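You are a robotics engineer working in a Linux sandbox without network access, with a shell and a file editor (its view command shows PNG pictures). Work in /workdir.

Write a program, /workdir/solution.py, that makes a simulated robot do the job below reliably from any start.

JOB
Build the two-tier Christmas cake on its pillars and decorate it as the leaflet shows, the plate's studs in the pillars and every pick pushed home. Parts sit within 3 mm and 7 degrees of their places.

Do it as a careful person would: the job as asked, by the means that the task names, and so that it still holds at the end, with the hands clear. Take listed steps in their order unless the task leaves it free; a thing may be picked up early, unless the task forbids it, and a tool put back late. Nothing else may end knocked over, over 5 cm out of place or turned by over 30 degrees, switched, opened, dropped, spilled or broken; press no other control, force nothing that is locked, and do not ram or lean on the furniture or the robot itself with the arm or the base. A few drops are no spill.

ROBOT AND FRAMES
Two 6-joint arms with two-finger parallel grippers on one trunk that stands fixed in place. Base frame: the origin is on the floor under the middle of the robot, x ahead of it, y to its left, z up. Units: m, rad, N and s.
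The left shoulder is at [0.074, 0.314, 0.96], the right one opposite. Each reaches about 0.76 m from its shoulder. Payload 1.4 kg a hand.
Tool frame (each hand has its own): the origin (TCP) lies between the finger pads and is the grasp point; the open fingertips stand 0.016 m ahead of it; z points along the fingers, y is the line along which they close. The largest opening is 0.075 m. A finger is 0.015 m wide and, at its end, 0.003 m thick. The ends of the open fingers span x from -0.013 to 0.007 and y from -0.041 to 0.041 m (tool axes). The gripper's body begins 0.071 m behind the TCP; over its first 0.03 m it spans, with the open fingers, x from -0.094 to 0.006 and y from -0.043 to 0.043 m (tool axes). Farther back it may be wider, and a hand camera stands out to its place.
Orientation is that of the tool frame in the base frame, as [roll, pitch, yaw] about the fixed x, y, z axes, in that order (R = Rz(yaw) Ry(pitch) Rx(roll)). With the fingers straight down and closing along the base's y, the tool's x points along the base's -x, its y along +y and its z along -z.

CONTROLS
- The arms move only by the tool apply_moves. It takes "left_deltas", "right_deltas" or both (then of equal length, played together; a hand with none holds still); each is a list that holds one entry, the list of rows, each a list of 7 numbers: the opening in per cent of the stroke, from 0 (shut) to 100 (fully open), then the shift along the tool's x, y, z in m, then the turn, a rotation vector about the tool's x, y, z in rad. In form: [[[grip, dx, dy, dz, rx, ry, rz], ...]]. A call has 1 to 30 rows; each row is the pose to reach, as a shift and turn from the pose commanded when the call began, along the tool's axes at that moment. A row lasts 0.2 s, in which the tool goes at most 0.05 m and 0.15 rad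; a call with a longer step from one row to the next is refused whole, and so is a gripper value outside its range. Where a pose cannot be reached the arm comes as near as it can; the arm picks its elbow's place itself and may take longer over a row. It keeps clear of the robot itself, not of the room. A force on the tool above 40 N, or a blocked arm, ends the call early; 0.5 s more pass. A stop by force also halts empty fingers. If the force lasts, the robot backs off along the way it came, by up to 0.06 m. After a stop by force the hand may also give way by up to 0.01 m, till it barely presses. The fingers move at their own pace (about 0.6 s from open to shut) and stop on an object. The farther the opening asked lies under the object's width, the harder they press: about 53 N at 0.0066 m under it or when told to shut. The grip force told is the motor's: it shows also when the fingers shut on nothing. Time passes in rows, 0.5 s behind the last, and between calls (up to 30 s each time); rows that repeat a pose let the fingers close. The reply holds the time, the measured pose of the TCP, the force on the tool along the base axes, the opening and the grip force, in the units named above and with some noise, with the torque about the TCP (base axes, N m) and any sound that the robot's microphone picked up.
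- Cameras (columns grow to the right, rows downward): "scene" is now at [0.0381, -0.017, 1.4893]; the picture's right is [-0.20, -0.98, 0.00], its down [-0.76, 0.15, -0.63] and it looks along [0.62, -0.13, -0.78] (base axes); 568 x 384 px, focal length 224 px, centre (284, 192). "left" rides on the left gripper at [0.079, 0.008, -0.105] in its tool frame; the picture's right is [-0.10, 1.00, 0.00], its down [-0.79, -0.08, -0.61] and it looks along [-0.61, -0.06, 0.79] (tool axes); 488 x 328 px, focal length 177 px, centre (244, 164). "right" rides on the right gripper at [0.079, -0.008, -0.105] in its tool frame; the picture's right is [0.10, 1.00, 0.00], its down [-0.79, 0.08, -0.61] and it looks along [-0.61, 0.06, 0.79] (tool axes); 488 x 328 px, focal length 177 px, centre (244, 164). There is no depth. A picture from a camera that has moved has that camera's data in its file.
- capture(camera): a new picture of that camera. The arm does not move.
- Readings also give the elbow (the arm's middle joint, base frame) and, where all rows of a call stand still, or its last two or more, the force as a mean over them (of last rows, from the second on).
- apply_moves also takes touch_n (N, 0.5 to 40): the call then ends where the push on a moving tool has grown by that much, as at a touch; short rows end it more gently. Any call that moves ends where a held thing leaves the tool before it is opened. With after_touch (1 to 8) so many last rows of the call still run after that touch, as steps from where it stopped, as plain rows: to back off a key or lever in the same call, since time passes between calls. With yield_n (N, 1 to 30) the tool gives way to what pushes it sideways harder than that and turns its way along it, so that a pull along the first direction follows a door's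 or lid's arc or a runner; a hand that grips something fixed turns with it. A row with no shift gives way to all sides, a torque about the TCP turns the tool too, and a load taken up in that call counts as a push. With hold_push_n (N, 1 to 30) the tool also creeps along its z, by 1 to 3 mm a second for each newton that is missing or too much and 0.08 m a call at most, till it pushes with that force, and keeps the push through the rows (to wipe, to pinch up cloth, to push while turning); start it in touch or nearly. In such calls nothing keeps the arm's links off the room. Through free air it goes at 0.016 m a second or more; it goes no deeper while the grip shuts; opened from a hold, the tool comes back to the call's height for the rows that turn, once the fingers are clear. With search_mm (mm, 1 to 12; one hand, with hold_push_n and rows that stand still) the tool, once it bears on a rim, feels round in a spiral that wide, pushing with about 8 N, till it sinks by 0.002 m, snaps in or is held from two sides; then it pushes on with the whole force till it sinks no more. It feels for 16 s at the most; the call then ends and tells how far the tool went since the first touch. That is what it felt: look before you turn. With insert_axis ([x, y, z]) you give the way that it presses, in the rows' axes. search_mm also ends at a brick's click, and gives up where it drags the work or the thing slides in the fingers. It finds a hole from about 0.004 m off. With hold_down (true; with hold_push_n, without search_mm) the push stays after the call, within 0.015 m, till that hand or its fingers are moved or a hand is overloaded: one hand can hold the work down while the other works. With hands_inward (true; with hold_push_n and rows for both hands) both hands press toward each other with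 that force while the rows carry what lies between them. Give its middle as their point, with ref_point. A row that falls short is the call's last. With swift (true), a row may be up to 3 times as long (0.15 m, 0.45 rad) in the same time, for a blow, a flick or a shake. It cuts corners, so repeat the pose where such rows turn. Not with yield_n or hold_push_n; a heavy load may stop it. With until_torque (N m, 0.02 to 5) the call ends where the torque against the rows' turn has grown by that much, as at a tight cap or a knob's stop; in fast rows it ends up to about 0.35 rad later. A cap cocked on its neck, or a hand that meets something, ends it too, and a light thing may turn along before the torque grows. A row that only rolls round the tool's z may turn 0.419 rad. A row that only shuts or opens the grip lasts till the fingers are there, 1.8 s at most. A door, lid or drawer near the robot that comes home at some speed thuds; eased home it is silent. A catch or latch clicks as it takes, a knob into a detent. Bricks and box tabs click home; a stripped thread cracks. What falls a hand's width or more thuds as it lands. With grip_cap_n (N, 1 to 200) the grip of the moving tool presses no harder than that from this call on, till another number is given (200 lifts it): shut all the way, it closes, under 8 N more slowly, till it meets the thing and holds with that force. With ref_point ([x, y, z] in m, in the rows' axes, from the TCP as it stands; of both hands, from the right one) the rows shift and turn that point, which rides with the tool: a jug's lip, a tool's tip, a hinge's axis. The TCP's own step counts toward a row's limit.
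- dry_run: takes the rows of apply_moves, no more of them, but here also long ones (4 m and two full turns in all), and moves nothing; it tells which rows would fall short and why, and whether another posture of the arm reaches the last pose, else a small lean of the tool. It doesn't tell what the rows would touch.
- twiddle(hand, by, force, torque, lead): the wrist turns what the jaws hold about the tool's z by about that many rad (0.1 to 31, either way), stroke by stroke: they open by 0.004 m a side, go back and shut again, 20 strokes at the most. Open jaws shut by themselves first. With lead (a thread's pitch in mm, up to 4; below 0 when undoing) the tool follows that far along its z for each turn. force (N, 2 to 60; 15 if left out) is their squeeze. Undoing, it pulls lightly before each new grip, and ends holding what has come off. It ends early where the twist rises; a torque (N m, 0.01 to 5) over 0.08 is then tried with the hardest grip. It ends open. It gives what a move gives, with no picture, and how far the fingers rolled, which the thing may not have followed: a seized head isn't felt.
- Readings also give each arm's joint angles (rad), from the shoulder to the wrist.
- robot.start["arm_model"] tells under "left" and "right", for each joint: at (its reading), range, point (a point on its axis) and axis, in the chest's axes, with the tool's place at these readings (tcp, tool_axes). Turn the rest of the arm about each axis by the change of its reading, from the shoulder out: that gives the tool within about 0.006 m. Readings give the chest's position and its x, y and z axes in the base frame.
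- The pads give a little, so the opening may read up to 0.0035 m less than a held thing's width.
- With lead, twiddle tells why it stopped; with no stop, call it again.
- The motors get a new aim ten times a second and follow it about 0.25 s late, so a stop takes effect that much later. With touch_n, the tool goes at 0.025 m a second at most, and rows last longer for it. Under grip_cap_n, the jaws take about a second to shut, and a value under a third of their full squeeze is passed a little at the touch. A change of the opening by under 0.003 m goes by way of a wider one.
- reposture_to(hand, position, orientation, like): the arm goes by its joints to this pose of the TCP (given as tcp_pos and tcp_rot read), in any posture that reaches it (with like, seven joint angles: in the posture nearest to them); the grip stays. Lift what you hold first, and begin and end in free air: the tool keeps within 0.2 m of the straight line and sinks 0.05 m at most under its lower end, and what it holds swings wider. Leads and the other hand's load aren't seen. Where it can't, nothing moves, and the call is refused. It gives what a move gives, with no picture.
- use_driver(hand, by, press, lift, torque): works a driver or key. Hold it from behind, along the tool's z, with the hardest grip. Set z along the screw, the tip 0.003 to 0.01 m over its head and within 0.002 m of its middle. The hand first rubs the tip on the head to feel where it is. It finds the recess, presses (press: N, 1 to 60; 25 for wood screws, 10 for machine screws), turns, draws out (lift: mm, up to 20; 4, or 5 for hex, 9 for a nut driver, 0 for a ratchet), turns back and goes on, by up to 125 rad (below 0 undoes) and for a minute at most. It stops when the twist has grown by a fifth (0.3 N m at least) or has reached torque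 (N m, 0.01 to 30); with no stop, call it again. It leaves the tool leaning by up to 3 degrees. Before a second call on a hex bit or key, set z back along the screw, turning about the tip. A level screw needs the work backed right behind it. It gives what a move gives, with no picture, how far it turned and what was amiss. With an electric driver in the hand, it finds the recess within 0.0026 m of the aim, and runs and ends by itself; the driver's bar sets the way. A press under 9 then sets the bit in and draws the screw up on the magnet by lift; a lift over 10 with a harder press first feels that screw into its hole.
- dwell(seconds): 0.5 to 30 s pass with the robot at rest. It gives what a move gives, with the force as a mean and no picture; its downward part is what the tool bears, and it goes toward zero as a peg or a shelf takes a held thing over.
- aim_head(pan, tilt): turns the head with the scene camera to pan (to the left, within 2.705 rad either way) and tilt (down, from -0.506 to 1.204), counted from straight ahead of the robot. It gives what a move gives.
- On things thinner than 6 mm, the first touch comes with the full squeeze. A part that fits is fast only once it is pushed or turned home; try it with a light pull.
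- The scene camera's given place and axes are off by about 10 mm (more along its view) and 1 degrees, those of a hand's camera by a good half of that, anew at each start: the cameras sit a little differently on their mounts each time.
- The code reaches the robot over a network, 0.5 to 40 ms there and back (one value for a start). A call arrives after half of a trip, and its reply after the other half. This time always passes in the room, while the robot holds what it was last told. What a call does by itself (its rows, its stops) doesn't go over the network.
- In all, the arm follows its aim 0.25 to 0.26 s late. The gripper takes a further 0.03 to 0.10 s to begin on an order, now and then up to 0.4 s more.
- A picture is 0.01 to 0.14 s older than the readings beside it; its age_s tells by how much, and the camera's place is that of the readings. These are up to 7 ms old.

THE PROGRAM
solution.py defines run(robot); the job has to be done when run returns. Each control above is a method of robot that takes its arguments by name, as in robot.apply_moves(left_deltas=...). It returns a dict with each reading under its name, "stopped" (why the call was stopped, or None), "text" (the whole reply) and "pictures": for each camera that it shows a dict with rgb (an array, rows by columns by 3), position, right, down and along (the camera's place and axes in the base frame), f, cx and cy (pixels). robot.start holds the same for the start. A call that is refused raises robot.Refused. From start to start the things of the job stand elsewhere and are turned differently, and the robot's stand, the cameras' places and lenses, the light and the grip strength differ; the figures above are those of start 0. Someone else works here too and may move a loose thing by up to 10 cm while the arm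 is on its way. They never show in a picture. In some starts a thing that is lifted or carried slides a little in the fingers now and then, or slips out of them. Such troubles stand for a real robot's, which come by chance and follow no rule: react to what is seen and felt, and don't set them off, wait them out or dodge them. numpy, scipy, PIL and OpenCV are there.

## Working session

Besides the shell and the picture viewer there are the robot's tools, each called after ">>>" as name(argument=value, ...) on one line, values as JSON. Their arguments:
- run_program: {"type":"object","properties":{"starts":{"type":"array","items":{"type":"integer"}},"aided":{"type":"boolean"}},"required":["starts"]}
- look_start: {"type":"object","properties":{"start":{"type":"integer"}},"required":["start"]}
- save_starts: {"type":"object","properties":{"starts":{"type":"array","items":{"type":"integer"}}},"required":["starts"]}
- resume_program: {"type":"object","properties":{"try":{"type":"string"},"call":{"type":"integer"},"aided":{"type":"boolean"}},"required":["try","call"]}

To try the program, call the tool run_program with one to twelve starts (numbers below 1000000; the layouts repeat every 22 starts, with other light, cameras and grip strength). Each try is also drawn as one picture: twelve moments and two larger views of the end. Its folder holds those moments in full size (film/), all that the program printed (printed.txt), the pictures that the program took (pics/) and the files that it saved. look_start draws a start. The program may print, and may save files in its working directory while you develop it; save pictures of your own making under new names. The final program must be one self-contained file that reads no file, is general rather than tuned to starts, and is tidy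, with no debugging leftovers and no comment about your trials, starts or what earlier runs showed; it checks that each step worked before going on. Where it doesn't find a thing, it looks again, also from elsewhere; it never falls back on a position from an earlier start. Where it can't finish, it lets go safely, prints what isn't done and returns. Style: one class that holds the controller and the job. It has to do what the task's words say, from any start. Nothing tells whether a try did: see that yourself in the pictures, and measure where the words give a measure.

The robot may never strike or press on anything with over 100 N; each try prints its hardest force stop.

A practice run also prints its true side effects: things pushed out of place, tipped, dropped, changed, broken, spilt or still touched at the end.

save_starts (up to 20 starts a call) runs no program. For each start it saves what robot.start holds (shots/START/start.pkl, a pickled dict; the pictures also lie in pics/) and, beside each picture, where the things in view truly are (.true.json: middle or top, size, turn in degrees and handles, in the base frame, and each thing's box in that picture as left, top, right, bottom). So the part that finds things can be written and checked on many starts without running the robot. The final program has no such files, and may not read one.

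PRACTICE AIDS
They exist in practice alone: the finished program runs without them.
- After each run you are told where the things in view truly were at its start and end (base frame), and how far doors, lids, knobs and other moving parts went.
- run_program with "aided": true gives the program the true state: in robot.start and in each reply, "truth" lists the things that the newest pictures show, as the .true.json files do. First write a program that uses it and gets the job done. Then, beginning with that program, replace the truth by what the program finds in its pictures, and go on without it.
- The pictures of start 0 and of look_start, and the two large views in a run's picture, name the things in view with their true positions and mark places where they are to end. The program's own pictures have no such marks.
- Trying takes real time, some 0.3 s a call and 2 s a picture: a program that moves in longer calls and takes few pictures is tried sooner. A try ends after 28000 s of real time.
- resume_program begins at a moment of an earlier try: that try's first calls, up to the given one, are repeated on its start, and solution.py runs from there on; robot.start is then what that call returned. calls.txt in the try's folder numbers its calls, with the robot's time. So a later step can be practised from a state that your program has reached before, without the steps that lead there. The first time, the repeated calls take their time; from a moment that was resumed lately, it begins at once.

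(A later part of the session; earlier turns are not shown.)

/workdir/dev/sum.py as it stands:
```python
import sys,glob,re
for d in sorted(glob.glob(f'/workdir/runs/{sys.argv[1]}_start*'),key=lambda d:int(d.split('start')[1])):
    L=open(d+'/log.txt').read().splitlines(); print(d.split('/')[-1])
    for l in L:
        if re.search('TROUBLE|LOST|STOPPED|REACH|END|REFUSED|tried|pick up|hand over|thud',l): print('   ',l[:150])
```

>>> run_program(starts=[110,111,112,113,114,115,116,117,118,119,120,121], aided=true)

```text
start 110: the program ran to its end; ended at 1222 s after 844 calls; force stops 0; side effects: tc lower broken; picture: runs/067_start110/film.png
truly, at the start (base frame, m): large fruit cake middle [0.57, 0.027, 0.783], turned -101.0 degrees; cake pillar middle [0.521, 0.359, 0.817], turned -79.0 degrees; holly pick middle [0.377, 0.327, 0.773], turned -79.0 degrees; cake pillar middle [0.532, 0.3, 0.817], turned -79.0 degrees; holly pick middle [0.387, 0.27, 0.773], turned -39.0 degrees; cake pillar middle [0.543, 0.241, 0.817], turned -79.0 degrees; holly pick middle [0.396, 0.212, 0.773], turned 1.0 degrees; sugar fir tree middle [0.446, 0.315, 0.792], turned -79.0 degrees; separator plate middle [0.474, -0.34, 0.763], turned -71.0 degrees; small fruit cake middle [0.585, -0.183, 0.77], turned -85.0 degrees; snowflake topper middle [0.459, 0.246, 0.789], turned -79.0 degrees; pillar block middle [0.463, 0.288, 0.758], turned -79.0 degrees
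truly, at the end (base frame, m): large fruit cake middle [0.598, 0.02, 0.777], turned -101.0 degrees; cake pillar middle [0.649, 0.011, 0.823], turned -109.0 degrees; holly pick middle [0.531, 0.03, 0.813], turned -169.0 degrees; cake pillar middle [0.532, 0.3, 0.817], turned -79.0 degrees; holly pick middle [0.645, 0.074, 0.812], turned -48.0 degrees; cake pillar middle [0.543, 0.241, 0.817], turned -79.0 degrees; holly pick middle [0.621, -0.042, 0.813], turned -1.0 degrees; sugar fir tree middle [0.6, 0.02, 0.832], turned -111.0 degrees; separator plate middle [0.474, -0.34, 0.763], turned -71.0 degrees; small fruit cake middle [0.585, -0.183, 0.77], turned -85.0 degrees; snowflake topper middle [0.459, 0.246, 0.789], turned -79.0 degrees; pillar block middle [0.463, 0.287, 0.758], turned -79.0 degrees
Setback: the holly 1 is not seen where it should be.
Setback: the cake is not seen where it should be.
Setback: the pillar 1 is not home.
Setback: the pillar 1 is not home.
Setback: the pillar 1 is not home.
Setback: the pillar 1 is not seen where it should be.
Setback: the pillar 1 is not home.
Setback: the pillar 1 is not home.
Setback: the pillar 1 is not home.
Giving up: it went wrong too often.
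Not in place: plate, small cake, snowflake, pillar 1, pillar 2, pillar 3.

start 111: the program ran to its end; ended at 995 s after 728 calls; force stops 0; side effects: none; picture: runs/067_start111/film.png
truly, at the start (base frame, m): large fruit cake middle [0.556, -0.041, 0.783], turned -65.0 degrees; cake pillar middle [0.571, 0.332, 0.817], turned -77.0 degrees; holly pick middle [0.429, 0.293, 0.773], turned -77.0 degrees; cake pillar middle [0.585, 0.273, 0.817], turned -77.0 degrees; holly pick middle [0.442, 0.236, 0.773], turned -37.0 degrees; cake pillar middle [0.598, 0.215, 0.817], turned -77.0 degrees; holly pick middle [0.454, 0.178, 0.773], turned 3.0 degrees; sugar fir tree middle [0.498, 0.284, 0.792], turned -77.0 degrees; separator plate middle [0.472, -0.405, 0.763], turned -70.0 degrees; small fruit cake middle [0.633, -0.276, 0.77], turned -95.0 degrees; snowflake topper middle [0.514, 0.216, 0.789], turned -77.0 degrees; pillar block middle [0.517, 0.257, 0.758], turned -77.0 degrees
truly, at the end (base frame, m): large fruit cake middle [0.557, -0.041, 0.783], turned -64.0 degrees; cake pillar middle [0.514, -0.012, 0.825], turned -113.0 degrees; holly pick middle [0.497, -0.074, 0.824], turned -134.0 degrees; holly pick middle [0.565, 0.029, 0.824], turned -53.0 degrees; separator plate middle [0.557, -0.042, 0.912], turned -64.0 degrees; small fruit cake middle [0.558, -0.042, 0.932], turned -89.0 degrees; snowflake topper middle [0.557, -0.042, 0.975], turned -125.0 degrees; pillar block middle [0.517, 0.257, 0.758], turned -77.0 degrees
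The cake is built and decorated.

start 112: the program ran to its end; ended at 1044 s after 754 calls; force stops 0; side effects: none; picture: runs/067_start112/film.png
truly, at the start (base frame, m): large fruit cake middle [0.598, -0.034, 0.783], turned -73.0 degrees; cake pillar middle [0.634, 0.291, 0.817], turned -111.0 degrees; holly pick middle [0.495, 0.34, 0.773], turned -111.0 degrees; cake pillar middle [0.612, 0.235, 0.817], turned -111.0 degrees; holly pick middle [0.473, 0.286, 0.773], turned -71.0 degrees; cake pillar middle [0.59, 0.179, 0.817], turned -111.0 degrees; holly pick middle [0.45, 0.232, 0.773], turned -31.0 degrees; sugar fir tree middle [0.546, 0.293, 0.792], turned -111.0 degrees; separator plate middle [0.466, -0.339, 0.763], turned -94.0 degrees; small fruit cake middle [0.717, -0.264, 0.77], turned -73.0 degrees; snowflake topper middle [0.521, 0.228, 0.789], turned -111.0 degrees
truly, at the end (base frame, m): large fruit cake middle [0.598, -0.034, 0.783], turned -73.0 degrees; holly pick middle [0.534, -0.056, 0.824], turned -122.0 degrees; cake pillar middle [0.559, 0.001, 0.825], turned -138.0 degrees; holly pick middle [0.615, 0.032, 0.824], turned -113.0 degrees; cake pillar middle [0.586, -0.085, 0.825], turned -134.0 degrees; separator plate middle [0.598, -0.033, 0.912], turned -73.0 degrees; small fruit cake middle [0.597, -0.033, 0.932], turned -66.0 degrees; snowflake topper middle [0.597, -0.033, 0.975], turned -121.0 degrees
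The cake is built and decorated.

start 113: the program ran to its end; ended at 1026 s after 775 calls; force stops 0; side effects: none; picture: runs/067_start113/film.png
truly, at the start (base frame, m): large fruit cake middle [0.551, -0.042, 0.783], turned -107.0 degrees; cake pillar middle [0.598, 0.283, 0.817], turned -109.0 degrees; holly pick middle [0.458, 0.327, 0.773], turned -109.0 degrees; cake pillar middle [0.578, 0.226, 0.817], turned -109.0 degrees; holly pick middle [0.438, 0.272, 0.773], turned -69.0 degrees; cake pillar middle [0.559, 0.17, 0.817], turned -109.0 degrees; holly pick middle [0.417, 0.217, 0.773], turned -29.0 degrees; sugar fir tree middle [0.511, 0.282, 0.792], turned -109.0 degrees; separator plate middle [0.488, -0.303, 0.763], turned -106.0 degrees; small fruit cake middle [0.671, -0.292, 0.77], turned -128.0 degrees; snowflake topper middle [0.488, 0.215, 0.789], turned -109.0 degrees; pillar block middle [0.512, 0.249, 0.758], turned -109.0 degrees
truly, at the end (base frame, m): large fruit cake middle [0.551, -0.042, 0.783], turned -107.0 degrees; cake pillar middle [0.54, 0.009, 0.825], turned -141.0 degrees; holly pick middle [0.488, -0.024, 0.824], turned -128.0 degrees; cake pillar middle [0.513, -0.078, 0.825], turned -129.0 degrees; separator plate middle [0.55, -0.042, 0.912], turned -107.0 degrees; small fruit cake middle [0.551, -0.042, 0.932], turned -134.0 degrees; snowflake topper middle [0.551, -0.042, 0.975], turned -121.0 degrees; pillar block middle [0.512, 0.249, 0.758], turned -109.0 degrees
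The cake is built and decorated.

start 114: the program ran to its end; ended at 1005 s after 744 calls; force stops 0; side effects: none; picture: runs/067_start114/film.png
truly, at the start (base frame, m): large fruit cake middle [0.539, -0.044, 0.783], turned -70.0 degrees; cake pillar middle [0.604, 0.307, 0.817], turned -87.0 degrees; holly pick middle [0.458, 0.295, 0.773], turned -87.0 degrees; cake pillar middle [0.607, 0.247, 0.817], turned -87.0 degrees; holly pick middle [0.46, 0.237, 0.773], turned -47.0 degrees; cake pillar middle [0.61, 0.187, 0.817], turned -87.0 degrees; holly pick middle [0.461, 0.178, 0.773], turned -7.0 degrees; sugar fir tree middle [0.524, 0.273, 0.792], turned -87.0 degrees; separator plate middle [0.541, -0.447, 0.763], turned -102.0 degrees; small fruit cake middle [0.679, -0.271, 0.77], turned -102.0 degrees; snowflake topper middle [0.527, 0.203, 0.789], turned -87.0 degrees; pillar block middle [0.537, 0.243, 0.758], turned -87.0 degrees
truly, at the end (base frame, m): large fruit cake middle [0.539, -0.045, 0.783], turned -70.0 degrees; holly pick middle [0.554, 0.022, 0.824], turned -121.0 degrees; cake pillar middle [0.499, -0.011, 0.825], turned -116.0 degrees; holly pick middle [0.475, -0.066, 0.824], turned -10.0 degrees; separator plate middle [0.539, -0.044, 0.912], turned -70.0 degrees; small fruit cake middle [0.539, -0.044, 0.932], turned -95.0 degrees; snowflake topper middle [0.54, -0.044, 0.975], turned -130.0 degrees; pillar block middle [0.537, 0.243, 0.758], turned -87.0 degrees
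The cake is built and decorated.

start 115: the program ran to its end; ended at 995 s after 712 calls; force stops 0; side effects: none; picture: runs/067_start115/film.png
truly, at the start (base frame, m): large fruit cake middle [0.564, -0.054, 0.783], turned -108.0 degrees; cake pillar middle [0.577, 0.324, 0.817], turned -85.0 degrees; holly pick middle [0.431, 0.306, 0.773], turned -85.0 degrees; cake pillar middle [0.582, 0.264, 0.817], turned -85.0 degrees; holly pick middle [0.435, 0.248, 0.773], turned -45.0 degrees; cake pillar middle [0.587, 0.204, 0.817], turned -85.0 degrees; holly pick middle [0.438, 0.189, 0.773], turned -5.0 degrees; sugar fir tree middle [0.498, 0.287, 0.792], turned -85.0 degrees; separator plate middle [0.463, -0.41, 0.763], turned -98.0 degrees; small fruit cake middle [0.627, -0.3, 0.77], turned -74.0 degrees; snowflake topper middle [0.504, 0.217, 0.789], turned -85.0 degrees; pillar block middle [0.512, 0.258, 0.758], turned -85.0 degrees
truly, at the end (base frame, m): large fruit cake middle [0.564, -0.054, 0.783], turned -108.0 degrees; cake pillar middle [0.525, -0.089, 0.825], turned -124.0 degrees; holly pick middle [0.501, -0.032, 0.824], turned -68.0 degrees; cake pillar middle [0.553, -0.003, 0.825], turned -107.0 degrees; separator plate middle [0.564, -0.055, 0.912], turned -108.0 degrees; small fruit cake middle [0.565, -0.055, 0.932], turned -66.0 degrees; snowflake topper middle [0.565, -0.056, 0.975], turned -123.0 degrees; pillar block middle [0.513, 0.258, 0.758], turned -85.0 degrees
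The cake is built and decorated.

start 116: the program ran to its end; ended at 992 s after 726 calls; force stops 0; side effects: tc upper broken; picture: runs/067_start116/film.png
truly, at the start (base frame, m): large fruit cake middle [0.617, -0.05, 0.783], turned -87.0 degrees; cake pillar middle [0.627, 0.241, 0.817], turned -99.0 degrees; holly pick middle [0.481, 0.259, 0.773], turned -99.0 degrees; cake pillar middle [0.617, 0.182, 0.817], turned -99.0 degrees; holly pick middle [0.471, 0.202, 0.773], turned -59.0 degrees; cake pillar middle [0.608, 0.123, 0.817], turned -99.0 degrees; holly pick middle [0.46, 0.144, 0.773], turned -19.0 degrees; sugar fir tree middle [0.541, 0.224, 0.792], turned -99.0 degrees; separator plate middle [0.483, -0.381, 0.763], turned -127.0 degrees; small fruit cake middle [0.66, -0.263, 0.77], turned -72.0 degrees; snowflake topper middle [0.53, 0.155, 0.789], turned -99.0 degrees
truly, at the end (base frame, m): large fruit cake middle [0.617, -0.05, 0.783], turned -87.0 degrees; cake pillar middle [0.588, -0.007, 0.825], turned -120.0 degrees; cake pillar middle [0.594, -0.097, 0.825], turned -139.0 degrees; holly pick middle [0.551, -0.052, 0.824], turned -55.0 degrees; cake pillar middle [0.669, -0.047, 0.825], turned -85.0 degrees; holly pick middle [0.658, -0.107, 0.824], turned -76.0 degrees; sugar fir tree middle [0.617, -0.05, 0.843], turned -124.0 degrees; separator plate middle [0.617, -0.05, 0.912], turned -86.0 degrees; small fruit cake middle [0.599, -0.047, 0.954], turned -45.0 degrees; snowflake topper middle [0.53, 0.155, 0.789], turned -99.0 degrees
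Setback: the small cake is not seen where it should be.
Setback: the small cake cannot be found.
Setback: the small cake cannot be found.
Setback: the small cake cannot be found.
Setback: the small cake cannot be found.
Setback: the small cake cannot be found.
Setback: the small cake cannot be found.
Giving up: it went wrong too often.
Not in place: small cake, snowflake.

start 117: the program ran to its end; ended at 1032 s after 761 calls; force stops 0; side effects: none; picture: runs/067_start117/film.png
truly, at the start (base frame, m): large fruit cake middle [0.538, -0.015, 0.783], turned -97.0 degrees; cake pillar middle [0.598, 0.312, 0.817], turned -90.0 degrees; holly pick middle [0.451, 0.307, 0.773], turned -90.0 degrees; cake pillar middle [0.598, 0.252, 0.817], turned -90.0 degrees; holly pick middle [0.45, 0.249, 0.773], turned -50.0 degrees; cake pillar middle [0.598, 0.192, 0.817], turned -90.0 degrees; holly pick middle [0.448, 0.19, 0.773], turned -10.0 degrees; sugar fir tree middle [0.516, 0.282, 0.792], turned -90.0 degrees; separator plate middle [0.478, -0.338, 0.763], turned -85.0 degrees; small fruit cake middle [0.679, -0.235, 0.77], turned -55.0 degrees; snowflake topper middle [0.516, 0.212, 0.789], turned -90.0 degrees; pillar block middle [0.528, 0.252, 0.758], turned -90.0 degrees
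truly, at the end (base frame, m): large fruit cake middle [0.538, -0.015, 0.783], turned -97.0 degrees; cake pillar middle [0.518, 0.033, 0.825], turned -119.0 degrees; cake pillar middle [0.507, -0.057, 0.825], turned -126.0 degrees; holly pick middle [0.47, -0.004, 0.824], turned -7.0 degrees; separator plate middle [0.538, -0.014, 0.912], turned -97.0 degrees; small fruit cake middle [0.539, -0.014, 0.932], turned -49.0 degrees; snowflake topper middle [0.539, -0.015, 0.975], turned -131.0 degrees; pillar block middle [0.528, 0.252, 0.758], turned -90.0 degrees
The cake is built and decorated.

start 118: the program ran to its end; ended at 992 s after 724 calls; force stops 0; side effects: none; picture: runs/067_start118/film.png
truly, at the start (base frame, m): large fruit cake middle [0.568, -0.075, 0.783], turned -85.0 degrees; cake pillar middle [0.634, 0.303, 0.817], turned -97.0 degrees; holly pick middle [0.488, 0.317, 0.773], turned -97.0 degrees; cake pillar middle [0.627, 0.243, 0.817], turned -97.0 degrees; holly pick middle [0.48, 0.259, 0.773], turned -57.0 degrees; cake pillar middle [0.619, 0.184, 0.817], turned -97.0 degrees; holly pick middle [0.471, 0.201, 0.773], turned -17.0 degrees; sugar fir tree middle [0.549, 0.284, 0.792], turned -97.0 degrees; separator plate middle [0.47, -0.36, 0.763], turned -107.0 degrees; small fruit cake middle [0.632, -0.303, 0.77], turned -74.0 degrees; snowflake topper middle [0.54, 0.214, 0.789], turned -97.0 degrees
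truly, at the end (base frame, m): large fruit cake middle [0.568, -0.075, 0.783], turned -85.0 degrees; cake pillar middle [0.546, -0.122, 0.825], turned -143.0 degrees; holly pick middle [0.601, -0.014, 0.824], turned -115.0 degrees; cake pillar middle [0.539, -0.032, 0.825], turned -131.0 degrees; holly pick middle [0.503, -0.079, 0.824], turned -65.0 degrees; separator plate middle [0.568, -0.076, 0.912], turned -85.0 degrees; small fruit cake middle [0.569, -0.076, 0.932], turned -69.0 degrees; snowflake topper middle [0.569, -0.076, 0.975], turned -127.0 degrees
The cake is built and decorated.

start 119: the program ran to its end; ended at 1011 s after 726 calls; force stops 0; side effects: none; picture: runs/067_start119/film.png
truly, at the start (base frame, m): large fruit cake middle [0.575, -0.053, 0.783], turned -89.0 degrees; cake pillar middle [0.643, 0.268, 0.817], turned -102.0 degrees; holly pick middle [0.498, 0.294, 0.773], turned -102.0 degrees; cake pillar middle [0.63, 0.209, 0.817], turned -102.0 degrees; holly pick middle [0.485, 0.237, 0.773], turned -62.0 degrees; cake pillar middle [0.618, 0.15, 0.817], turned -102.0 degrees; holly pick middle [0.471, 0.18, 0.773], turned -22.0 degrees; sugar fir tree middle [0.556, 0.256, 0.792], turned -102.0 degrees; separator plate middle [0.531, -0.439, 0.763], turned -121.0 degrees; small fruit cake middle [0.664, -0.27, 0.77], turned -79.0 degrees; snowflake topper middle [0.542, 0.187, 0.789], turned -102.0 degrees
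truly, at the end (base frame, m): large fruit cake middle [0.575, -0.054, 0.783], turned -89.0 degrees; cake pillar middle [0.548, -0.009, 0.825], turned -134.0 degrees; cake pillar middle [0.55, -0.1, 0.825], turned -134.0 degrees; holly pick middle [0.509, -0.054, 0.824], turned -68.0 degrees; separator plate middle [0.574, -0.054, 0.912], turned -89.0 degrees; small fruit cake middle [0.574, -0.054, 0.932], turned -67.0 degrees; snowflake topper middle [0.574, -0.054, 0.975], turned -123.0 degrees
The cake is built and decorated.

start 120: the program ran to its end; ended at 999 s after 710 calls; force stops 0; side effects: none; picture: runs/067_start120/film.png
truly, at the start (base frame, m): large fruit cake middle [0.577, 0.008, 0.783], turned -103.0 degrees; cake pillar middle [0.595, 0.316, 0.817], turned -100.0 degrees; holly pick middle [0.449, 0.336, 0.773], turned -100.0 degrees; cake pillar middle [0.584, 0.256, 0.817], turned -100.0 degrees; holly pick middle [0.438, 0.279, 0.773], turned -60.0 degrees; cake pillar middle [0.574, 0.197, 0.817], turned -100.0 degrees; holly pick middle [0.426, 0.221, 0.773], turned -20.0 degrees; sugar fir tree middle [0.509, 0.3, 0.792], turned -100.0 degrees; separator plate middle [0.477, -0.314, 0.763], turned -91.0 degrees; small fruit cake middle [0.64, -0.24, 0.77], turned -78.0 degrees; snowflake topper middle [0.497, 0.231, 0.789], turned -100.0 degrees; pillar block middle [0.515, 0.269, 0.758], turned -100.0 degrees
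truly, at the end (base frame, m): large fruit cake middle [0.577, 0.008, 0.783], turned -103.0 degrees; cake pillar middle [0.542, -0.03, 0.825], turned -137.0 degrees; cake pillar middle [0.561, 0.058, 0.825], turned -120.0 degrees; holly pick middle [0.512, 0.024, 0.824], turned -62.0 degrees; holly pick middle [0.6, -0.056, 0.824], turned -63.0 degrees; separator plate middle [0.577, 0.009, 0.912], turned -103.0 degrees; small fruit cake middle [0.577, 0.009, 0.932], turned -77.0 degrees; snowflake topper middle [0.577, 0.008, 0.975], turned -117.0 degrees; pillar block middle [0.515, 0.269, 0.758], turned -100.0 degrees
The cake is built and decorated.

start 121: the program ran to its end; ended at 963 s after 720 calls; force stops 0; side effects: none; picture: runs/067_start121/film.png
truly, at the start (base frame, m): large fruit cake middle [0.543, -0.044, 0.783], turned -97.0 degrees; cake pillar middle [0.574, 0.332, 0.817], turned -62.0 degrees; holly pick middle [0.446, 0.259, 0.773], turned -62.0 degrees; cake pillar middle [0.602, 0.279, 0.817], turned -62.0 degrees; holly pick middle [0.473, 0.207, 0.773], turned -22.0 degrees; cake pillar middle [0.63, 0.226, 0.817], turned -62.0 degrees; holly pick middle [0.499, 0.154, 0.773], turned 18.0 degrees; sugar fir tree middle [0.515, 0.267, 0.792], turned -62.0 degrees; separator plate middle [0.525, -0.454, 0.763], turned -108.0 degrees; small fruit cake middle [0.674, -0.285, 0.77], turned -89.0 degrees; snowflake topper middle [0.548, 0.205, 0.789], turned -62.0 degrees
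truly, at the end (base frame, m): large fruit cake middle [0.543, -0.044, 0.783], turned -97.0 degrees; holly pick middle [0.478, -0.035, 0.824], turned -67.0 degrees; cake pillar middle [0.512, -0.086, 0.825], turned -100.0 degrees; cake pillar middle [0.522, 0.003, 0.825], turned -98.0 degrees; separator plate middle [0.542, -0.045, 0.912], turned -96.0 degrees; small fruit cake middle [0.542, -0.045, 0.932], turned -88.0 degrees; snowflake topper middle [0.543, -0.045, 0.975], turned -120.0 degrees
The cake is built and decorated.
```

```bash
cd /workdir; python3 dev/sum.py 067 | grep -v "END \[\]" | cut -c1-130 | head -50; grep -n "" runs/067_start110/log.txt | sed -n 1,48p | cut -c1-210
```

```text
067_start110
    #105 c300 == TROUBLE the holly 1 is not seen where it should be 447.8
    #106 c306 == tried holly 1 False true [0.51, 0.031, 0.824] tilt 59 yaw -137.0 | est 0.4881 0.0402 0.8216 lean 0.0 yaw 54
    #110 c313 == tried holly 1 True true [0.51, 0.031, 0.824] tilt 59 yaw -137.0 | est 0.4951 0.0354 0.8282 lean 59.9 yaw 140
    #141 c391 == TROUBLE the cake is not seen where it should be 580.8
    #176 c525 == TROUBLE the pillar 1 is not home 748.4
    #190 c575 == TROUBLE the pillar 1 is not home 824.3
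    #204 c625 == TROUBLE the pillar 1 is not home 900.7
    #207 c634 == TROUBLE the pillar 1 is not seen where it should be 928.9
    #208 c639 == tried pillar 1 True true [0.637, 0.01, 0.823] tilt 0 yaw -109.0 | est 0.6298 0.0154 0.8239 lean 0.1 yaw 125
    #224 c694 == TROUBLE the pillar 1 is not home 1016.1
    #248 c791 == TROUBLE the pillar 1 is not home 1130.0
    #262 c841 == TROUBLE the pillar 1 is not home 1205.7
    #262 c844 == END ['plate', 'small cake', 'snowflake', 'pillar 1', 'pillar 2', 'pillar 3'] 1222.4
067_start111
067_start112
067_start113
067_start114
067_start115
067_start116
    c658 == REACH right hand out of reach, approached as far as the arm can: row 2 (row 2: the arm can't take that pose from this 
    c661 == REACH right hand out of reach, approached as far as the arm can: row 2 (row 2: the arm can't take that pose from this 
    c664 == REACH left hand out of reach, approached as far as the arm can: row 2 (row 2: the arm is stretched; short by 0.003 m a
    c666 == REACH right hand out of reach, approached as far as the arm can: row 2 (row 2: the arm can't take that pose from this 
    #200 c671 == TROUBLE in hands 66.3
    #200 c676 == TROUBLE the small cake is not seen where it should be 936.9
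    #203 c686 == TROUBLE the small cake cannot be found 956.2
    #207 c694 == TROUBLE the small cake cannot be found 963.5
    #211 c702 == TROUBLE the small cake cannot be found 970.7
    #215 c710 == TROUBLE the small cake cannot be found 977.8
    #219 c718 == TROUBLE the small cake cannot be found 984.9
    #223 c726 == TROUBLE the small cake cannot be found 992.0
    #224 c726 == END ['small cake', 'snowflake'] 992.0
067_start117
067_start118
067_start119
067_start120
067_start121
1:#3 c8 checkpoint tree
2:#3 c8 == tree left tilt 35 cost 0.61 37.1
3:#7 c24 at grasp [0.7 0.1 0.4 -0.2 0.1 -0.3]
4:#7 c25 grip 263.0 14.3
5:#9 c28 in hand 26.3 [-0.7 -2.8 0.1 -0.3 0.1 -1.9] true [0.444, 0.315, 0.825] tilt 0 yaw -79.0 | est 0.4290 0.3154 0.8254 lean 0.3 yaw -80
6:#11 c33 tip [-4.1 1.4 17.9] lean [-0.2 0.3 -0.2] [1.2, -0.4, 0.5] true [0.573, 0.031, 0.88] tilt 1 yaw -109.0 | est 0.5624 0.0364 0.8811 lean 0.3 yaw -110
7:#13 c36 tip [-0.5 -2.1 11.1] lean [-0.5 0.1 -0.5] [3.7, -2.7, -0.5] true [0.568, 0.028, 0.873] tilt 1 yaw -109.0 | est 0.5581 0.0342 0.8743 lean 0.5 yaw -111
8:#15 c42 tip [0.9 0.1 7.1] lean [0.2 0.1 -0.2] [1.8, -1.3, -0.4] true [0.569, 0.027, 0.87] tilt 0 yaw -109.0 | est 0.5592 0.0324 0.8703 lean 0.2 yaw -110
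9:#17 c53 tip [0.6 0.1 -3.7] lean [0.6 -0.0 -0.1] [0.1, 0.9, 1.1] true [0.569, 0.027, 0.859] tilt 1 yaw -109.0 | est 0.5590 0.0327 0.8593 lean 0.7 yaw -110
10:#19 c61 tip [0.5 0.2 -19.5] lean [0.2 0.2 -0.2] [0.3, 0.2, 0.4] true [0.569, 0.027, 0.842] tilt 1 yaw -111.0 | est 0.5596 0.0324 0.8423 lean 0.2 yaw -110
11:#21 c66 == tree [0.5 0.9 0.7 0.5 0.0 0.0] true [0.57, 0.027, 0.843] tilt 0 yaw -112.0 | est 0.5600 0.0319 0.8438 lean 0.6 yaw -110
12:#21 c66 checkpoint holly
13:#21 c66 == holly 3 left tilt 45 cost 1.44 116.5
14:#29 c90 at grasp [-1.9 1.2 -0.6 0.1 -0.3 -0.1]
15:#31 c95 at grasp [-0.9 -0.3 0.6 0.3 -0.3 0.2]
16:#31 c96 grip 187.0 12.7
17:#35 c101 in hand 18.6 [-1.9 1.0 -0.2 -0.4 0.5 3.4] true [0.395, 0.212, 0.808] tilt 0 yaw 3.0 | est 0.3838 0.2146 0.8080 lean 1.2 yaw 4
18:#37 c107 tip [-2.2 0.9 19.4] lean [0.8 0.2 -0.6] [-2.9, 1.7, -0.3] true [0.59, -0.034, 0.863] tilt 1 yaw -2.0 | est 0.5820 -0.0290 0.8635 lean 0.8 yaw -1
19:#39 c110 tip [-2.1 -0.2 11.2] lean [0.5 0.7 -0.1] [1.5, -2.1, 0.1] true [0.591, -0.036, 0.855] tilt 1 yaw -2.0 | est 0.5823 -0.0301 0.8553 lean 0.7 yaw -0
20:#41 c116 tip [-0.9 -1.3 5.2] lean [-0.0 -0.0 -0.1] [-0.3, 0.2, -0.2] true [0.592, -0.036, 0.849] tilt 1 yaw -2.0 | est 0.5834 -0.0311 0.8493 lean 0.2 yaw -0
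21:#43 c126 tip [0.3 -0.5 -6.9] lean [0.0 -0.2 -0.2] [0.7, -1.4, 0.8] true [0.592, -0.035, 0.837] tilt 2 yaw -1.0 | est 0.5845 -0.0303 0.8370 lean 0.3 yaw -0
22:#45 c133 tip [-0.4 0.2 -19.0] lean [0.4 0.5 -0.2] [0.4, -1.3, 2.4] true [0.593, -0.035, 0.824] tilt 2 yaw -1.0 | est 0.5842 -0.0297 0.8244 lean 0.6 yaw -0
23:#47 c139 tip [0.3 -0.5 -19.5] lean [0.1 0.3 -0.0] [1.6, -1.4, 2.9] true [0.593, -0.036, 0.822] tilt 0 yaw -1.0 | est 0.5849 -0.0302 0.8225 lean 0.2 yaw -0
24:#49 c144 == holly 3 [0.7 -0.7 0.5 -0.3 0.6 -0.8] true [0.593, -0.036, 0.824] tilt 0 yaw -1.0 | est 0.5852 -0.0305 0.8243 lean 0.6 yaw -1
25:#49 c144 == holly 2 left tilt 35 cost 1.26 230.9
26:#57 c166 at grasp [-1.7 -0.1 -1.5 0.0 -0.3 0.2]
27:#59 c171 at grasp [-1.7 -0.1 -1.0 0.1 -0.5 0.2]
28:#61 c176 at grasp [-1.7 -0.2 -0.9 0.1 -0.2 0.1]
29:#61 c177 grip 199.0 12.1
30:#65 c182 in hand 18.7 [-2.0 -1.2 -1.7 -0.5 0.3 1.3] true [0.386, 0.271, 0.804] tilt 1 yaw -38.0 | est 0.3730 0.2742 0.8050 lean 0.7 yaw -37
31:#67 c188 tip [-0.0 0.3 22.3] lean [-0.2 0.2 -0.3] [-3.4, 1.3, -0.1] true [0.618, 0.083, 0.866] tilt 1 yaw -51.0 | est 0.6079 0.0891 0.8665 lean 0.3 yaw -50
32:#69 c191 tip [-1.7 -2.2 11.1] lean [-0.1 0.1 -0.5] [3.7, -0.3, 0.1] true [0.615, 0.082, 0.855] tilt 0 yaw -51.0 | est 0.6050 0.0887 0.8552 lean 0.2 yaw -50
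33:#71 c197 tip [0.2 -0.1 7.0] lean [0.5 -0.4 0.0] [1.4, -0.2, 0.8] true [0.617, 0.082, 0.85] tilt 1 yaw -51.0 | est 0.6076 0.0885 0.8511 lean 0.7 yaw -50
34:#73 c208 tip [-0.0 -0.8 -5.7] lean [0.0 -0.3 -0.0] [0.7, -1.1, 0.2] true [0.617, 0.082, 0.838] tilt 1 yaw -51.0 | est 0.6072 0.0883 0.8383 lean 0.5 yaw -50
35:#75 c216 tip [0.3 -0.7 -19.8] lean [-0.0 -0.4 -0.1] [0.9, 0.6, 1.8] true [0.617, 0.082, 0.823] tilt 0 yaw -51.0 | est 0.6077 0.0882 0.8225 lean 0.6 yaw -50
36:#77 c221 == holly 2 [0.7 -0.5 -0.1 -0.3 -0.1 0.4] true [0.617, 0.081, 0.824] tilt 0 yaw -48.0 | est 0.6080 0.0876 0.8239 lean 0.4 yaw -49
37:#77 c221 == holly 1 left tilt 20 cost 0.92 333.5
38:#85 c245 at grasp [-0.4 0.8 -1.4 -0.0 0.4 -0.0]
39:#85 c246 grip 186.0 12.7
40:#89 c251 in hand 18.6 [0.1 0.7 -1.8 1.5 -0.3 0.2] true [0.375, 0.327, 0.807] tilt 0 yaw -79.0 | est 0.3640 0.3312 0.8070 lean 0.6 yaw -79
41:#91 c257 tip [-0.2 -1.6 18.5] lean [2.6 0.5 0.3] [0.1, -0.7, 0.1] true [0.5, 0.04, 0.862] tilt 1 yaw -120.0 | est 0.4934 0.0441 0.8624 lean 2.7 yaw -120
42:#93 c260 tip [2.1 -0.2 14.0] lean [1.1 0.1 0.2] [-3.8, 2.9, -1.2] true [0.5, 0.038, 0.858] tilt 4 yaw -120.0 | est 0.4942 0.0410 0.8579 lean 1.2 yaw -120
43:#95 c268 tip [0.6 -0.9 6.4] lean [0.8 -0.0 -0.2] [-0.3, 0.9, 0.7] true [0.5, 0.039, 0.851] tilt 5 yaw -120.0 | est 0.4946 0.0423 0.8503 lean 0.9 yaw -120
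44:#97 c279 tip [0.4 -2.1 -5.0] lean [0.3 -0.3 -0.0] [2.9, -1.8, 2.5] true [0.499, 0.04, 0.837] tilt 6 yaw -120.0 | est 0.4939 0.0425 0.8376 lean 0.5 yaw -120
45:#99 c287 tip [-0.1 2.1 -18.4] lean [0.5 -0.1 0.2] [-2.7, 1.6, 9.5] true [0.502, 0.039, 0.824] tilt 10 yaw -120.0 | est 0.4980 0.0404 0.8231 lean 0.6 yaw -120
46:#101 c293 tip [-0.1 2.0 -19.5] lean [0.7 -0.1 0.0] [-2.8, 2.1, 6.8] true [0.502, 0.039, 0.823] tilt 11 yaw -120.0 | est 0.4979 0.0401 0.8215 lean 0.8 yaw -120
47:#105 c300 == TROUBLE the holly 1 is not seen where it should be 447.8
48:#105 c300 checkpoint trouble300
```

```bash
cd /workdir; sed -n 49,85p runs/067_start110/log.txt | cut -c1-190; sed -n '88,106p' runs/067_start110/fits.txt | grep -o "^#[0-9]* c[0-9]* [a-z]*\| holly1:[^ ]*" | tr -d '\n' | sed 's/#/\n#/g'; cat dev/show.py
```

```text
#106 c306 == tried holly 1 False true [0.51, 0.031, 0.824] tilt 59 yaw -137.0 | est 0.4881 0.0402 0.8216 lean 0.0 yaw 54
#109 c311 stray [496.4 33.5 833.5] [array([496.6, 33.1, 833.7]), array([543.2, 49.9, 833.6])]
#110 c313 == tried holly 1 True true [0.51, 0.031, 0.824] tilt 59 yaw -137.0 | est 0.4951 0.0354 0.8282 lean 59.9 yaw 140
#110 c313 == holly 1 right tilt 25 cost 2.82 481.2
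#119 c337 at grasp [-1.1 -2.2 -0.7 0.2 -0.3 -0.9]
#121 c342 at grasp [1.2 -0.3 0.1 0.0 -0.2 0.2]
#121 c343 grip 187.0 11.2
#125 c348 in hand 18.7 [0.5 -0.3 -2.0 0.2 1.3 -1.0] true [0.509, 0.033, 0.854] tilt 58 yaw -136.0 | est 0.4958 0.0366 0.8576 lean 57.5 yaw 139
#127 c353 tip [-3.2 0.6 20.4] lean [-0.3 -0.7 1.2] [-2.3, -1.8, -1.2] true [0.499, 0.029, 0.861] tilt 1 yaw -175.0 | est 0.4879 0.0372 0.8615 lean 0.6 yaw 65
#129 c356 tip [-0.3 -0.2 14.1] lean [0.0 0.2 0.0] [-4.4, -3.3, -0.6] true [0.501, 0.032, 0.854] tilt 1 yaw -177.0 | est 0.4902 0.0397 0.8552 lean 0.4 yaw 64
#131 c364 tip [-0.6 0.9 3.1] lean [0.2 -0.0 -0.1] [1.0, 1.2, 0.7] true [0.5, 0.032, 0.843] tilt 1 yaw -177.0 | est 0.4892 0.0400 0.8441 lean 0.2 yaw 64
#133 c373 tip [-0.1 0.7 -5.3] lean [0.5 -0.1 -0.3] [1.6, 0.0, 0.5] true [0.5, 0.032, 0.835] tilt 1 yaw -177.0 | est 0.4897 0.0405 0.8359 lean 0.2 yaw 63
#137 c383 tip [2.0 -3.1 -17.1] lean [0.5 0.1 0.6] [-0.1, -0.5, 5.3] true [0.503, 0.032, 0.822] tilt 3 yaw -176.0 | est 0.4922 0.0410 0.8231 lean 0.2 yaw 64
#141 c391 == TROUBLE the cake is not seen where it should be 580.8
#141 c391 checkpoint trouble391
#141 c398 == holly 1 right tilt 27 cost 0.14 602.8
#144 c402 tip [2.0 -1.3 24.5] lean [0.0 2.5 0.1] [-1.7, -2.0, 0.3] true [0.502, 0.038, 0.861] tilt 3 yaw -169.0 | est 0.4914 0.0450 0.8633 lean 2.5 yaw 71
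#146 c405 tip [-1.7 4.2 6.9] lean [1.1 0.6 0.3] [3.0, 3.2, -0.9] true [0.497, 0.035, 0.846] tilt 1 yaw -169.0 | est 0.4855 0.0428 0.8460 lean 1.1 yaw 72
#148 c410 tip [-0.2 1.6 7.3] lean [0.8 -0.0 0.2] [1.8, 1.9, 0.1] true [0.5, 0.035, 0.846] tilt 1 yaw -169.0 | est 0.4883 0.0433 0.8465 lean 0.5 yaw 72
#150 c421 tip [-1.5 -1.3 -5.6] lean [-0.1 0.1 -0.4] [0.8, 0.1, 0.5] true [0.502, 0.033, 0.834] tilt 2 yaw -170.0 | est 0.4906 0.0414 0.8346 lean 0.5 yaw 71
#152 c429 tip [1.0 -0.1 -19.8] lean [0.1 -0.3 -0.0] [-0.7, -0.3, 1.7] true [0.502, 0.036, 0.82] tilt 2 yaw -169.0 | est 0.4903 0.0440 0.8204 lean 0.6 yaw 71
#154 c434 == holly 1 [1.4 0.0 1.1 -0.3 0.1 0.0] true [0.502, 0.037, 0.813] tilt 2 yaw -169.0 | est 0.4906 0.0448 0.8133 lean 0.8 yaw 71
#154 c434 checkpoint pillar
#154 c434 == pillar 1 left tilt 50 cost 0.93 642.4
#158 c449 at grasp [0.6 0.0 -0.1 -0.1 0.2 0.0]
#158 c450 grip 204.0 31.3
#160 c453 in hand 20.4 [-0.4 -1.9 -1.4 -1.1 0.5 -1.9] true [0.521, 0.359, 0.86] tilt 0 yaw -79.0 | est 0.5100 0.3630 0.8600 lean 0.9 yaw -84
#162 c458 tip [-1.5 -1.4 20.4] lean [0.2 0.4 0.2] [-0.2, 0.3, 1.2] true [0.619, 0.021, 0.91] tilt 1 yaw -114.0 | est 0.6119 0.0257 0.9098 lean 0.7 yaw -119
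#164 c461 tip [-0.1 0.2 15.3] lean [0.2 0.2 -0.3] [-0.3, 0.3, 2.1] true [0.62, 0.018, 0.905] tilt 1 yaw -115.0 | est 0.6128 0.0237 0.9047 lean 0.6 yaw -119
#166 c470 tip [0.1 -1.0 5.4] lean [-0.3 0.2 -0.4] [-2.5, 1.3, 0.1] true [0.619, 0.019, 0.894] tilt 0 yaw -115.0 | est 0.6122 0.0238 0.8946 lean 0.2 yaw -119
#168 c480 tip [0.9 1.0 -7.7] lean [0.3 -0.1 0.4] [3.1, -0.6, -0.8] true [0.62, 0.017, 0.881] tilt 1 yaw -114.0 | est 0.6132 0.0227 0.8814 lean 0.6 yaw -119
#170 c504 tip [0.6 2.7 -64.0] lean [-0.0 0.0 0.3] [-3.5, 1.4, 9.8] true [0.622, 0.017, 0.823] tilt 1 yaw -115.0 | est 0.6156 0.0213 0.8230 lean 0.2 yaw -119
#172 c512 tip [1.5 4.8 -65.6] lean [1.2 -0.3 0.8] [-8.9, 4.0, 12.2] true [0.624, 0.016, 0.823] tilt 1 yaw -114.0 | est 0.6177 0.0194 0.8232 lean 1.2 yaw -119
#174 c520 tip [1.2 3.9 -65.4] lean [1.0 -0.3 0.1] [-7.3, 3.5, 14.4] true [0.625, 0.015, 0.823] tilt 1 yaw -115.0 | est 0.6185 0.0193 0.8233 lean 0.8 yaw -120
#176 c525 == pillar 1 [0.6 0.4 9.3 0.6 0.2 -0.2] true [0.624, 0.016, 0.823] tilt 0 yaw -114.0 | est 0.6172 0.0205 0.8231 lean 0.5 yaw -120
#176 c525 == TROUBLE the pillar 1 is not home 748.4
#176 c525 checkpoint trouble525

#87 c250 left holly1:70/0.86/0.6
#88 c251 right holly1:20/0.51/1.2! holly1:20/0.56/1.2
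#89 c256 left holly1:56/0.80/1.4
#90 c257 right holly1:24/0.50/1.0! holly1:24/0.45/0.9! holly1:55/0.76/1.1 holly1:22/0.50/1.4!
#91 c259 left holly1:58/0.84/0.9
#92 c260 right holly1:24/0.40/0.9! holly1:24/0.44/1.0! holly1:56/0.78/1.0 holly1:21/0.40/1.0!
#93 c267 left holly1:58/0.81/0.9
#94 c268 right holly1:25/0.43/1.1! holly1:25/0.43/1.1! holly1:57/0.80/0.9 holly1:21/0.49/1.4!
#95 c278 left holly1:58/0.81/0.7
#96 c279 right holly1:24/0.33/1.1! holly1:24/0.38/1.3! holly1:56/0.80/0.6 holly1:21/0.38/1.2!
#97 c286 left holly1:55/0.75/0.4
#98 c287 right holly1:24/0.40/2.5! holly1:24/0.34/2.3! holly1:56/0.74/0.4
#99 c292 left holly1:54/0.78/0.5
#100 c293 right holly1:25/0.11/1.1! holly1:24/0.08/0.8! holly1:56/0.75/0.4
#101 c297 left holly1:55/0.20/1.4! holly1:55/0.20/1.4!
#102 c298 right
#103 c299 left holly1:48/0.35/3.3! holly1:48/0.35/3.3!
#104 c300 right holly1:39/0.46/3.4! holly1:39/0.49/3.5!
#105 c304 scene"""show.py run 'idx list' cols half [raw]: crops about the hand's TCP"""
exec(open('/workdir/dev/off.py').read())
run=sys.argv[1]; S=pickle.load(open(f'/workdir/runs/{run}/states.pkl','rb')); ims=[]; half=int(sys.argv[4]); mode=sys.argv[5] if len(sys.argv)>5 else 'o'
name=sys.argv[6] if len(sys.argv)>6 else None
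for i in eval(sys.argv[2]):
    b,v,t=relook(S,i); print(t[:300])
    o=draw(b,v); raw=cv2.resize((255*(v.image/255)**.8)[...,::-1].astype('u1'),None,fx=3,fy=3,interpolation=cv2.INTER_CUBIC)
    u=np.array([244,164.]) if v.camera!='scene camera' else np.array([284,192.])
    if name: u=pixels(v,(inverse(b.world(v.camera))@b.world(name))[:3,3])
    if v.camera!='scene camera': raw=raw[::-1,::-1]; u=np.array([488,328])-u
    for m in mode:
        im=o if m=='o' else raw
        if half: 
            im=cv2.getRectSubPix(np.ascontiguousarray(im),(half*6,half*6),tuple(map(float,u*3))); im=cv2.resize(im,(380,380),interpolation=cv2.INTER_CUBIC)
        else: im=cv2.resize(im,None,fx=.45,fy=.45,interpolation=cv2.INTER_AREA)
        im=np.ascontiguousarray(im); cv2.putText(im,str(i),(5,20),0,.7,(0,255,255),2); ims.append(im)
mont(ims,int(sys.argv[3]))
```

```bash
cd /workdir; python3 dev/show.py 067_start110 '[90,92,94,96,98,100]' 4 22 or 'holly 1' >/dev/null
```

```text
(no output)
```

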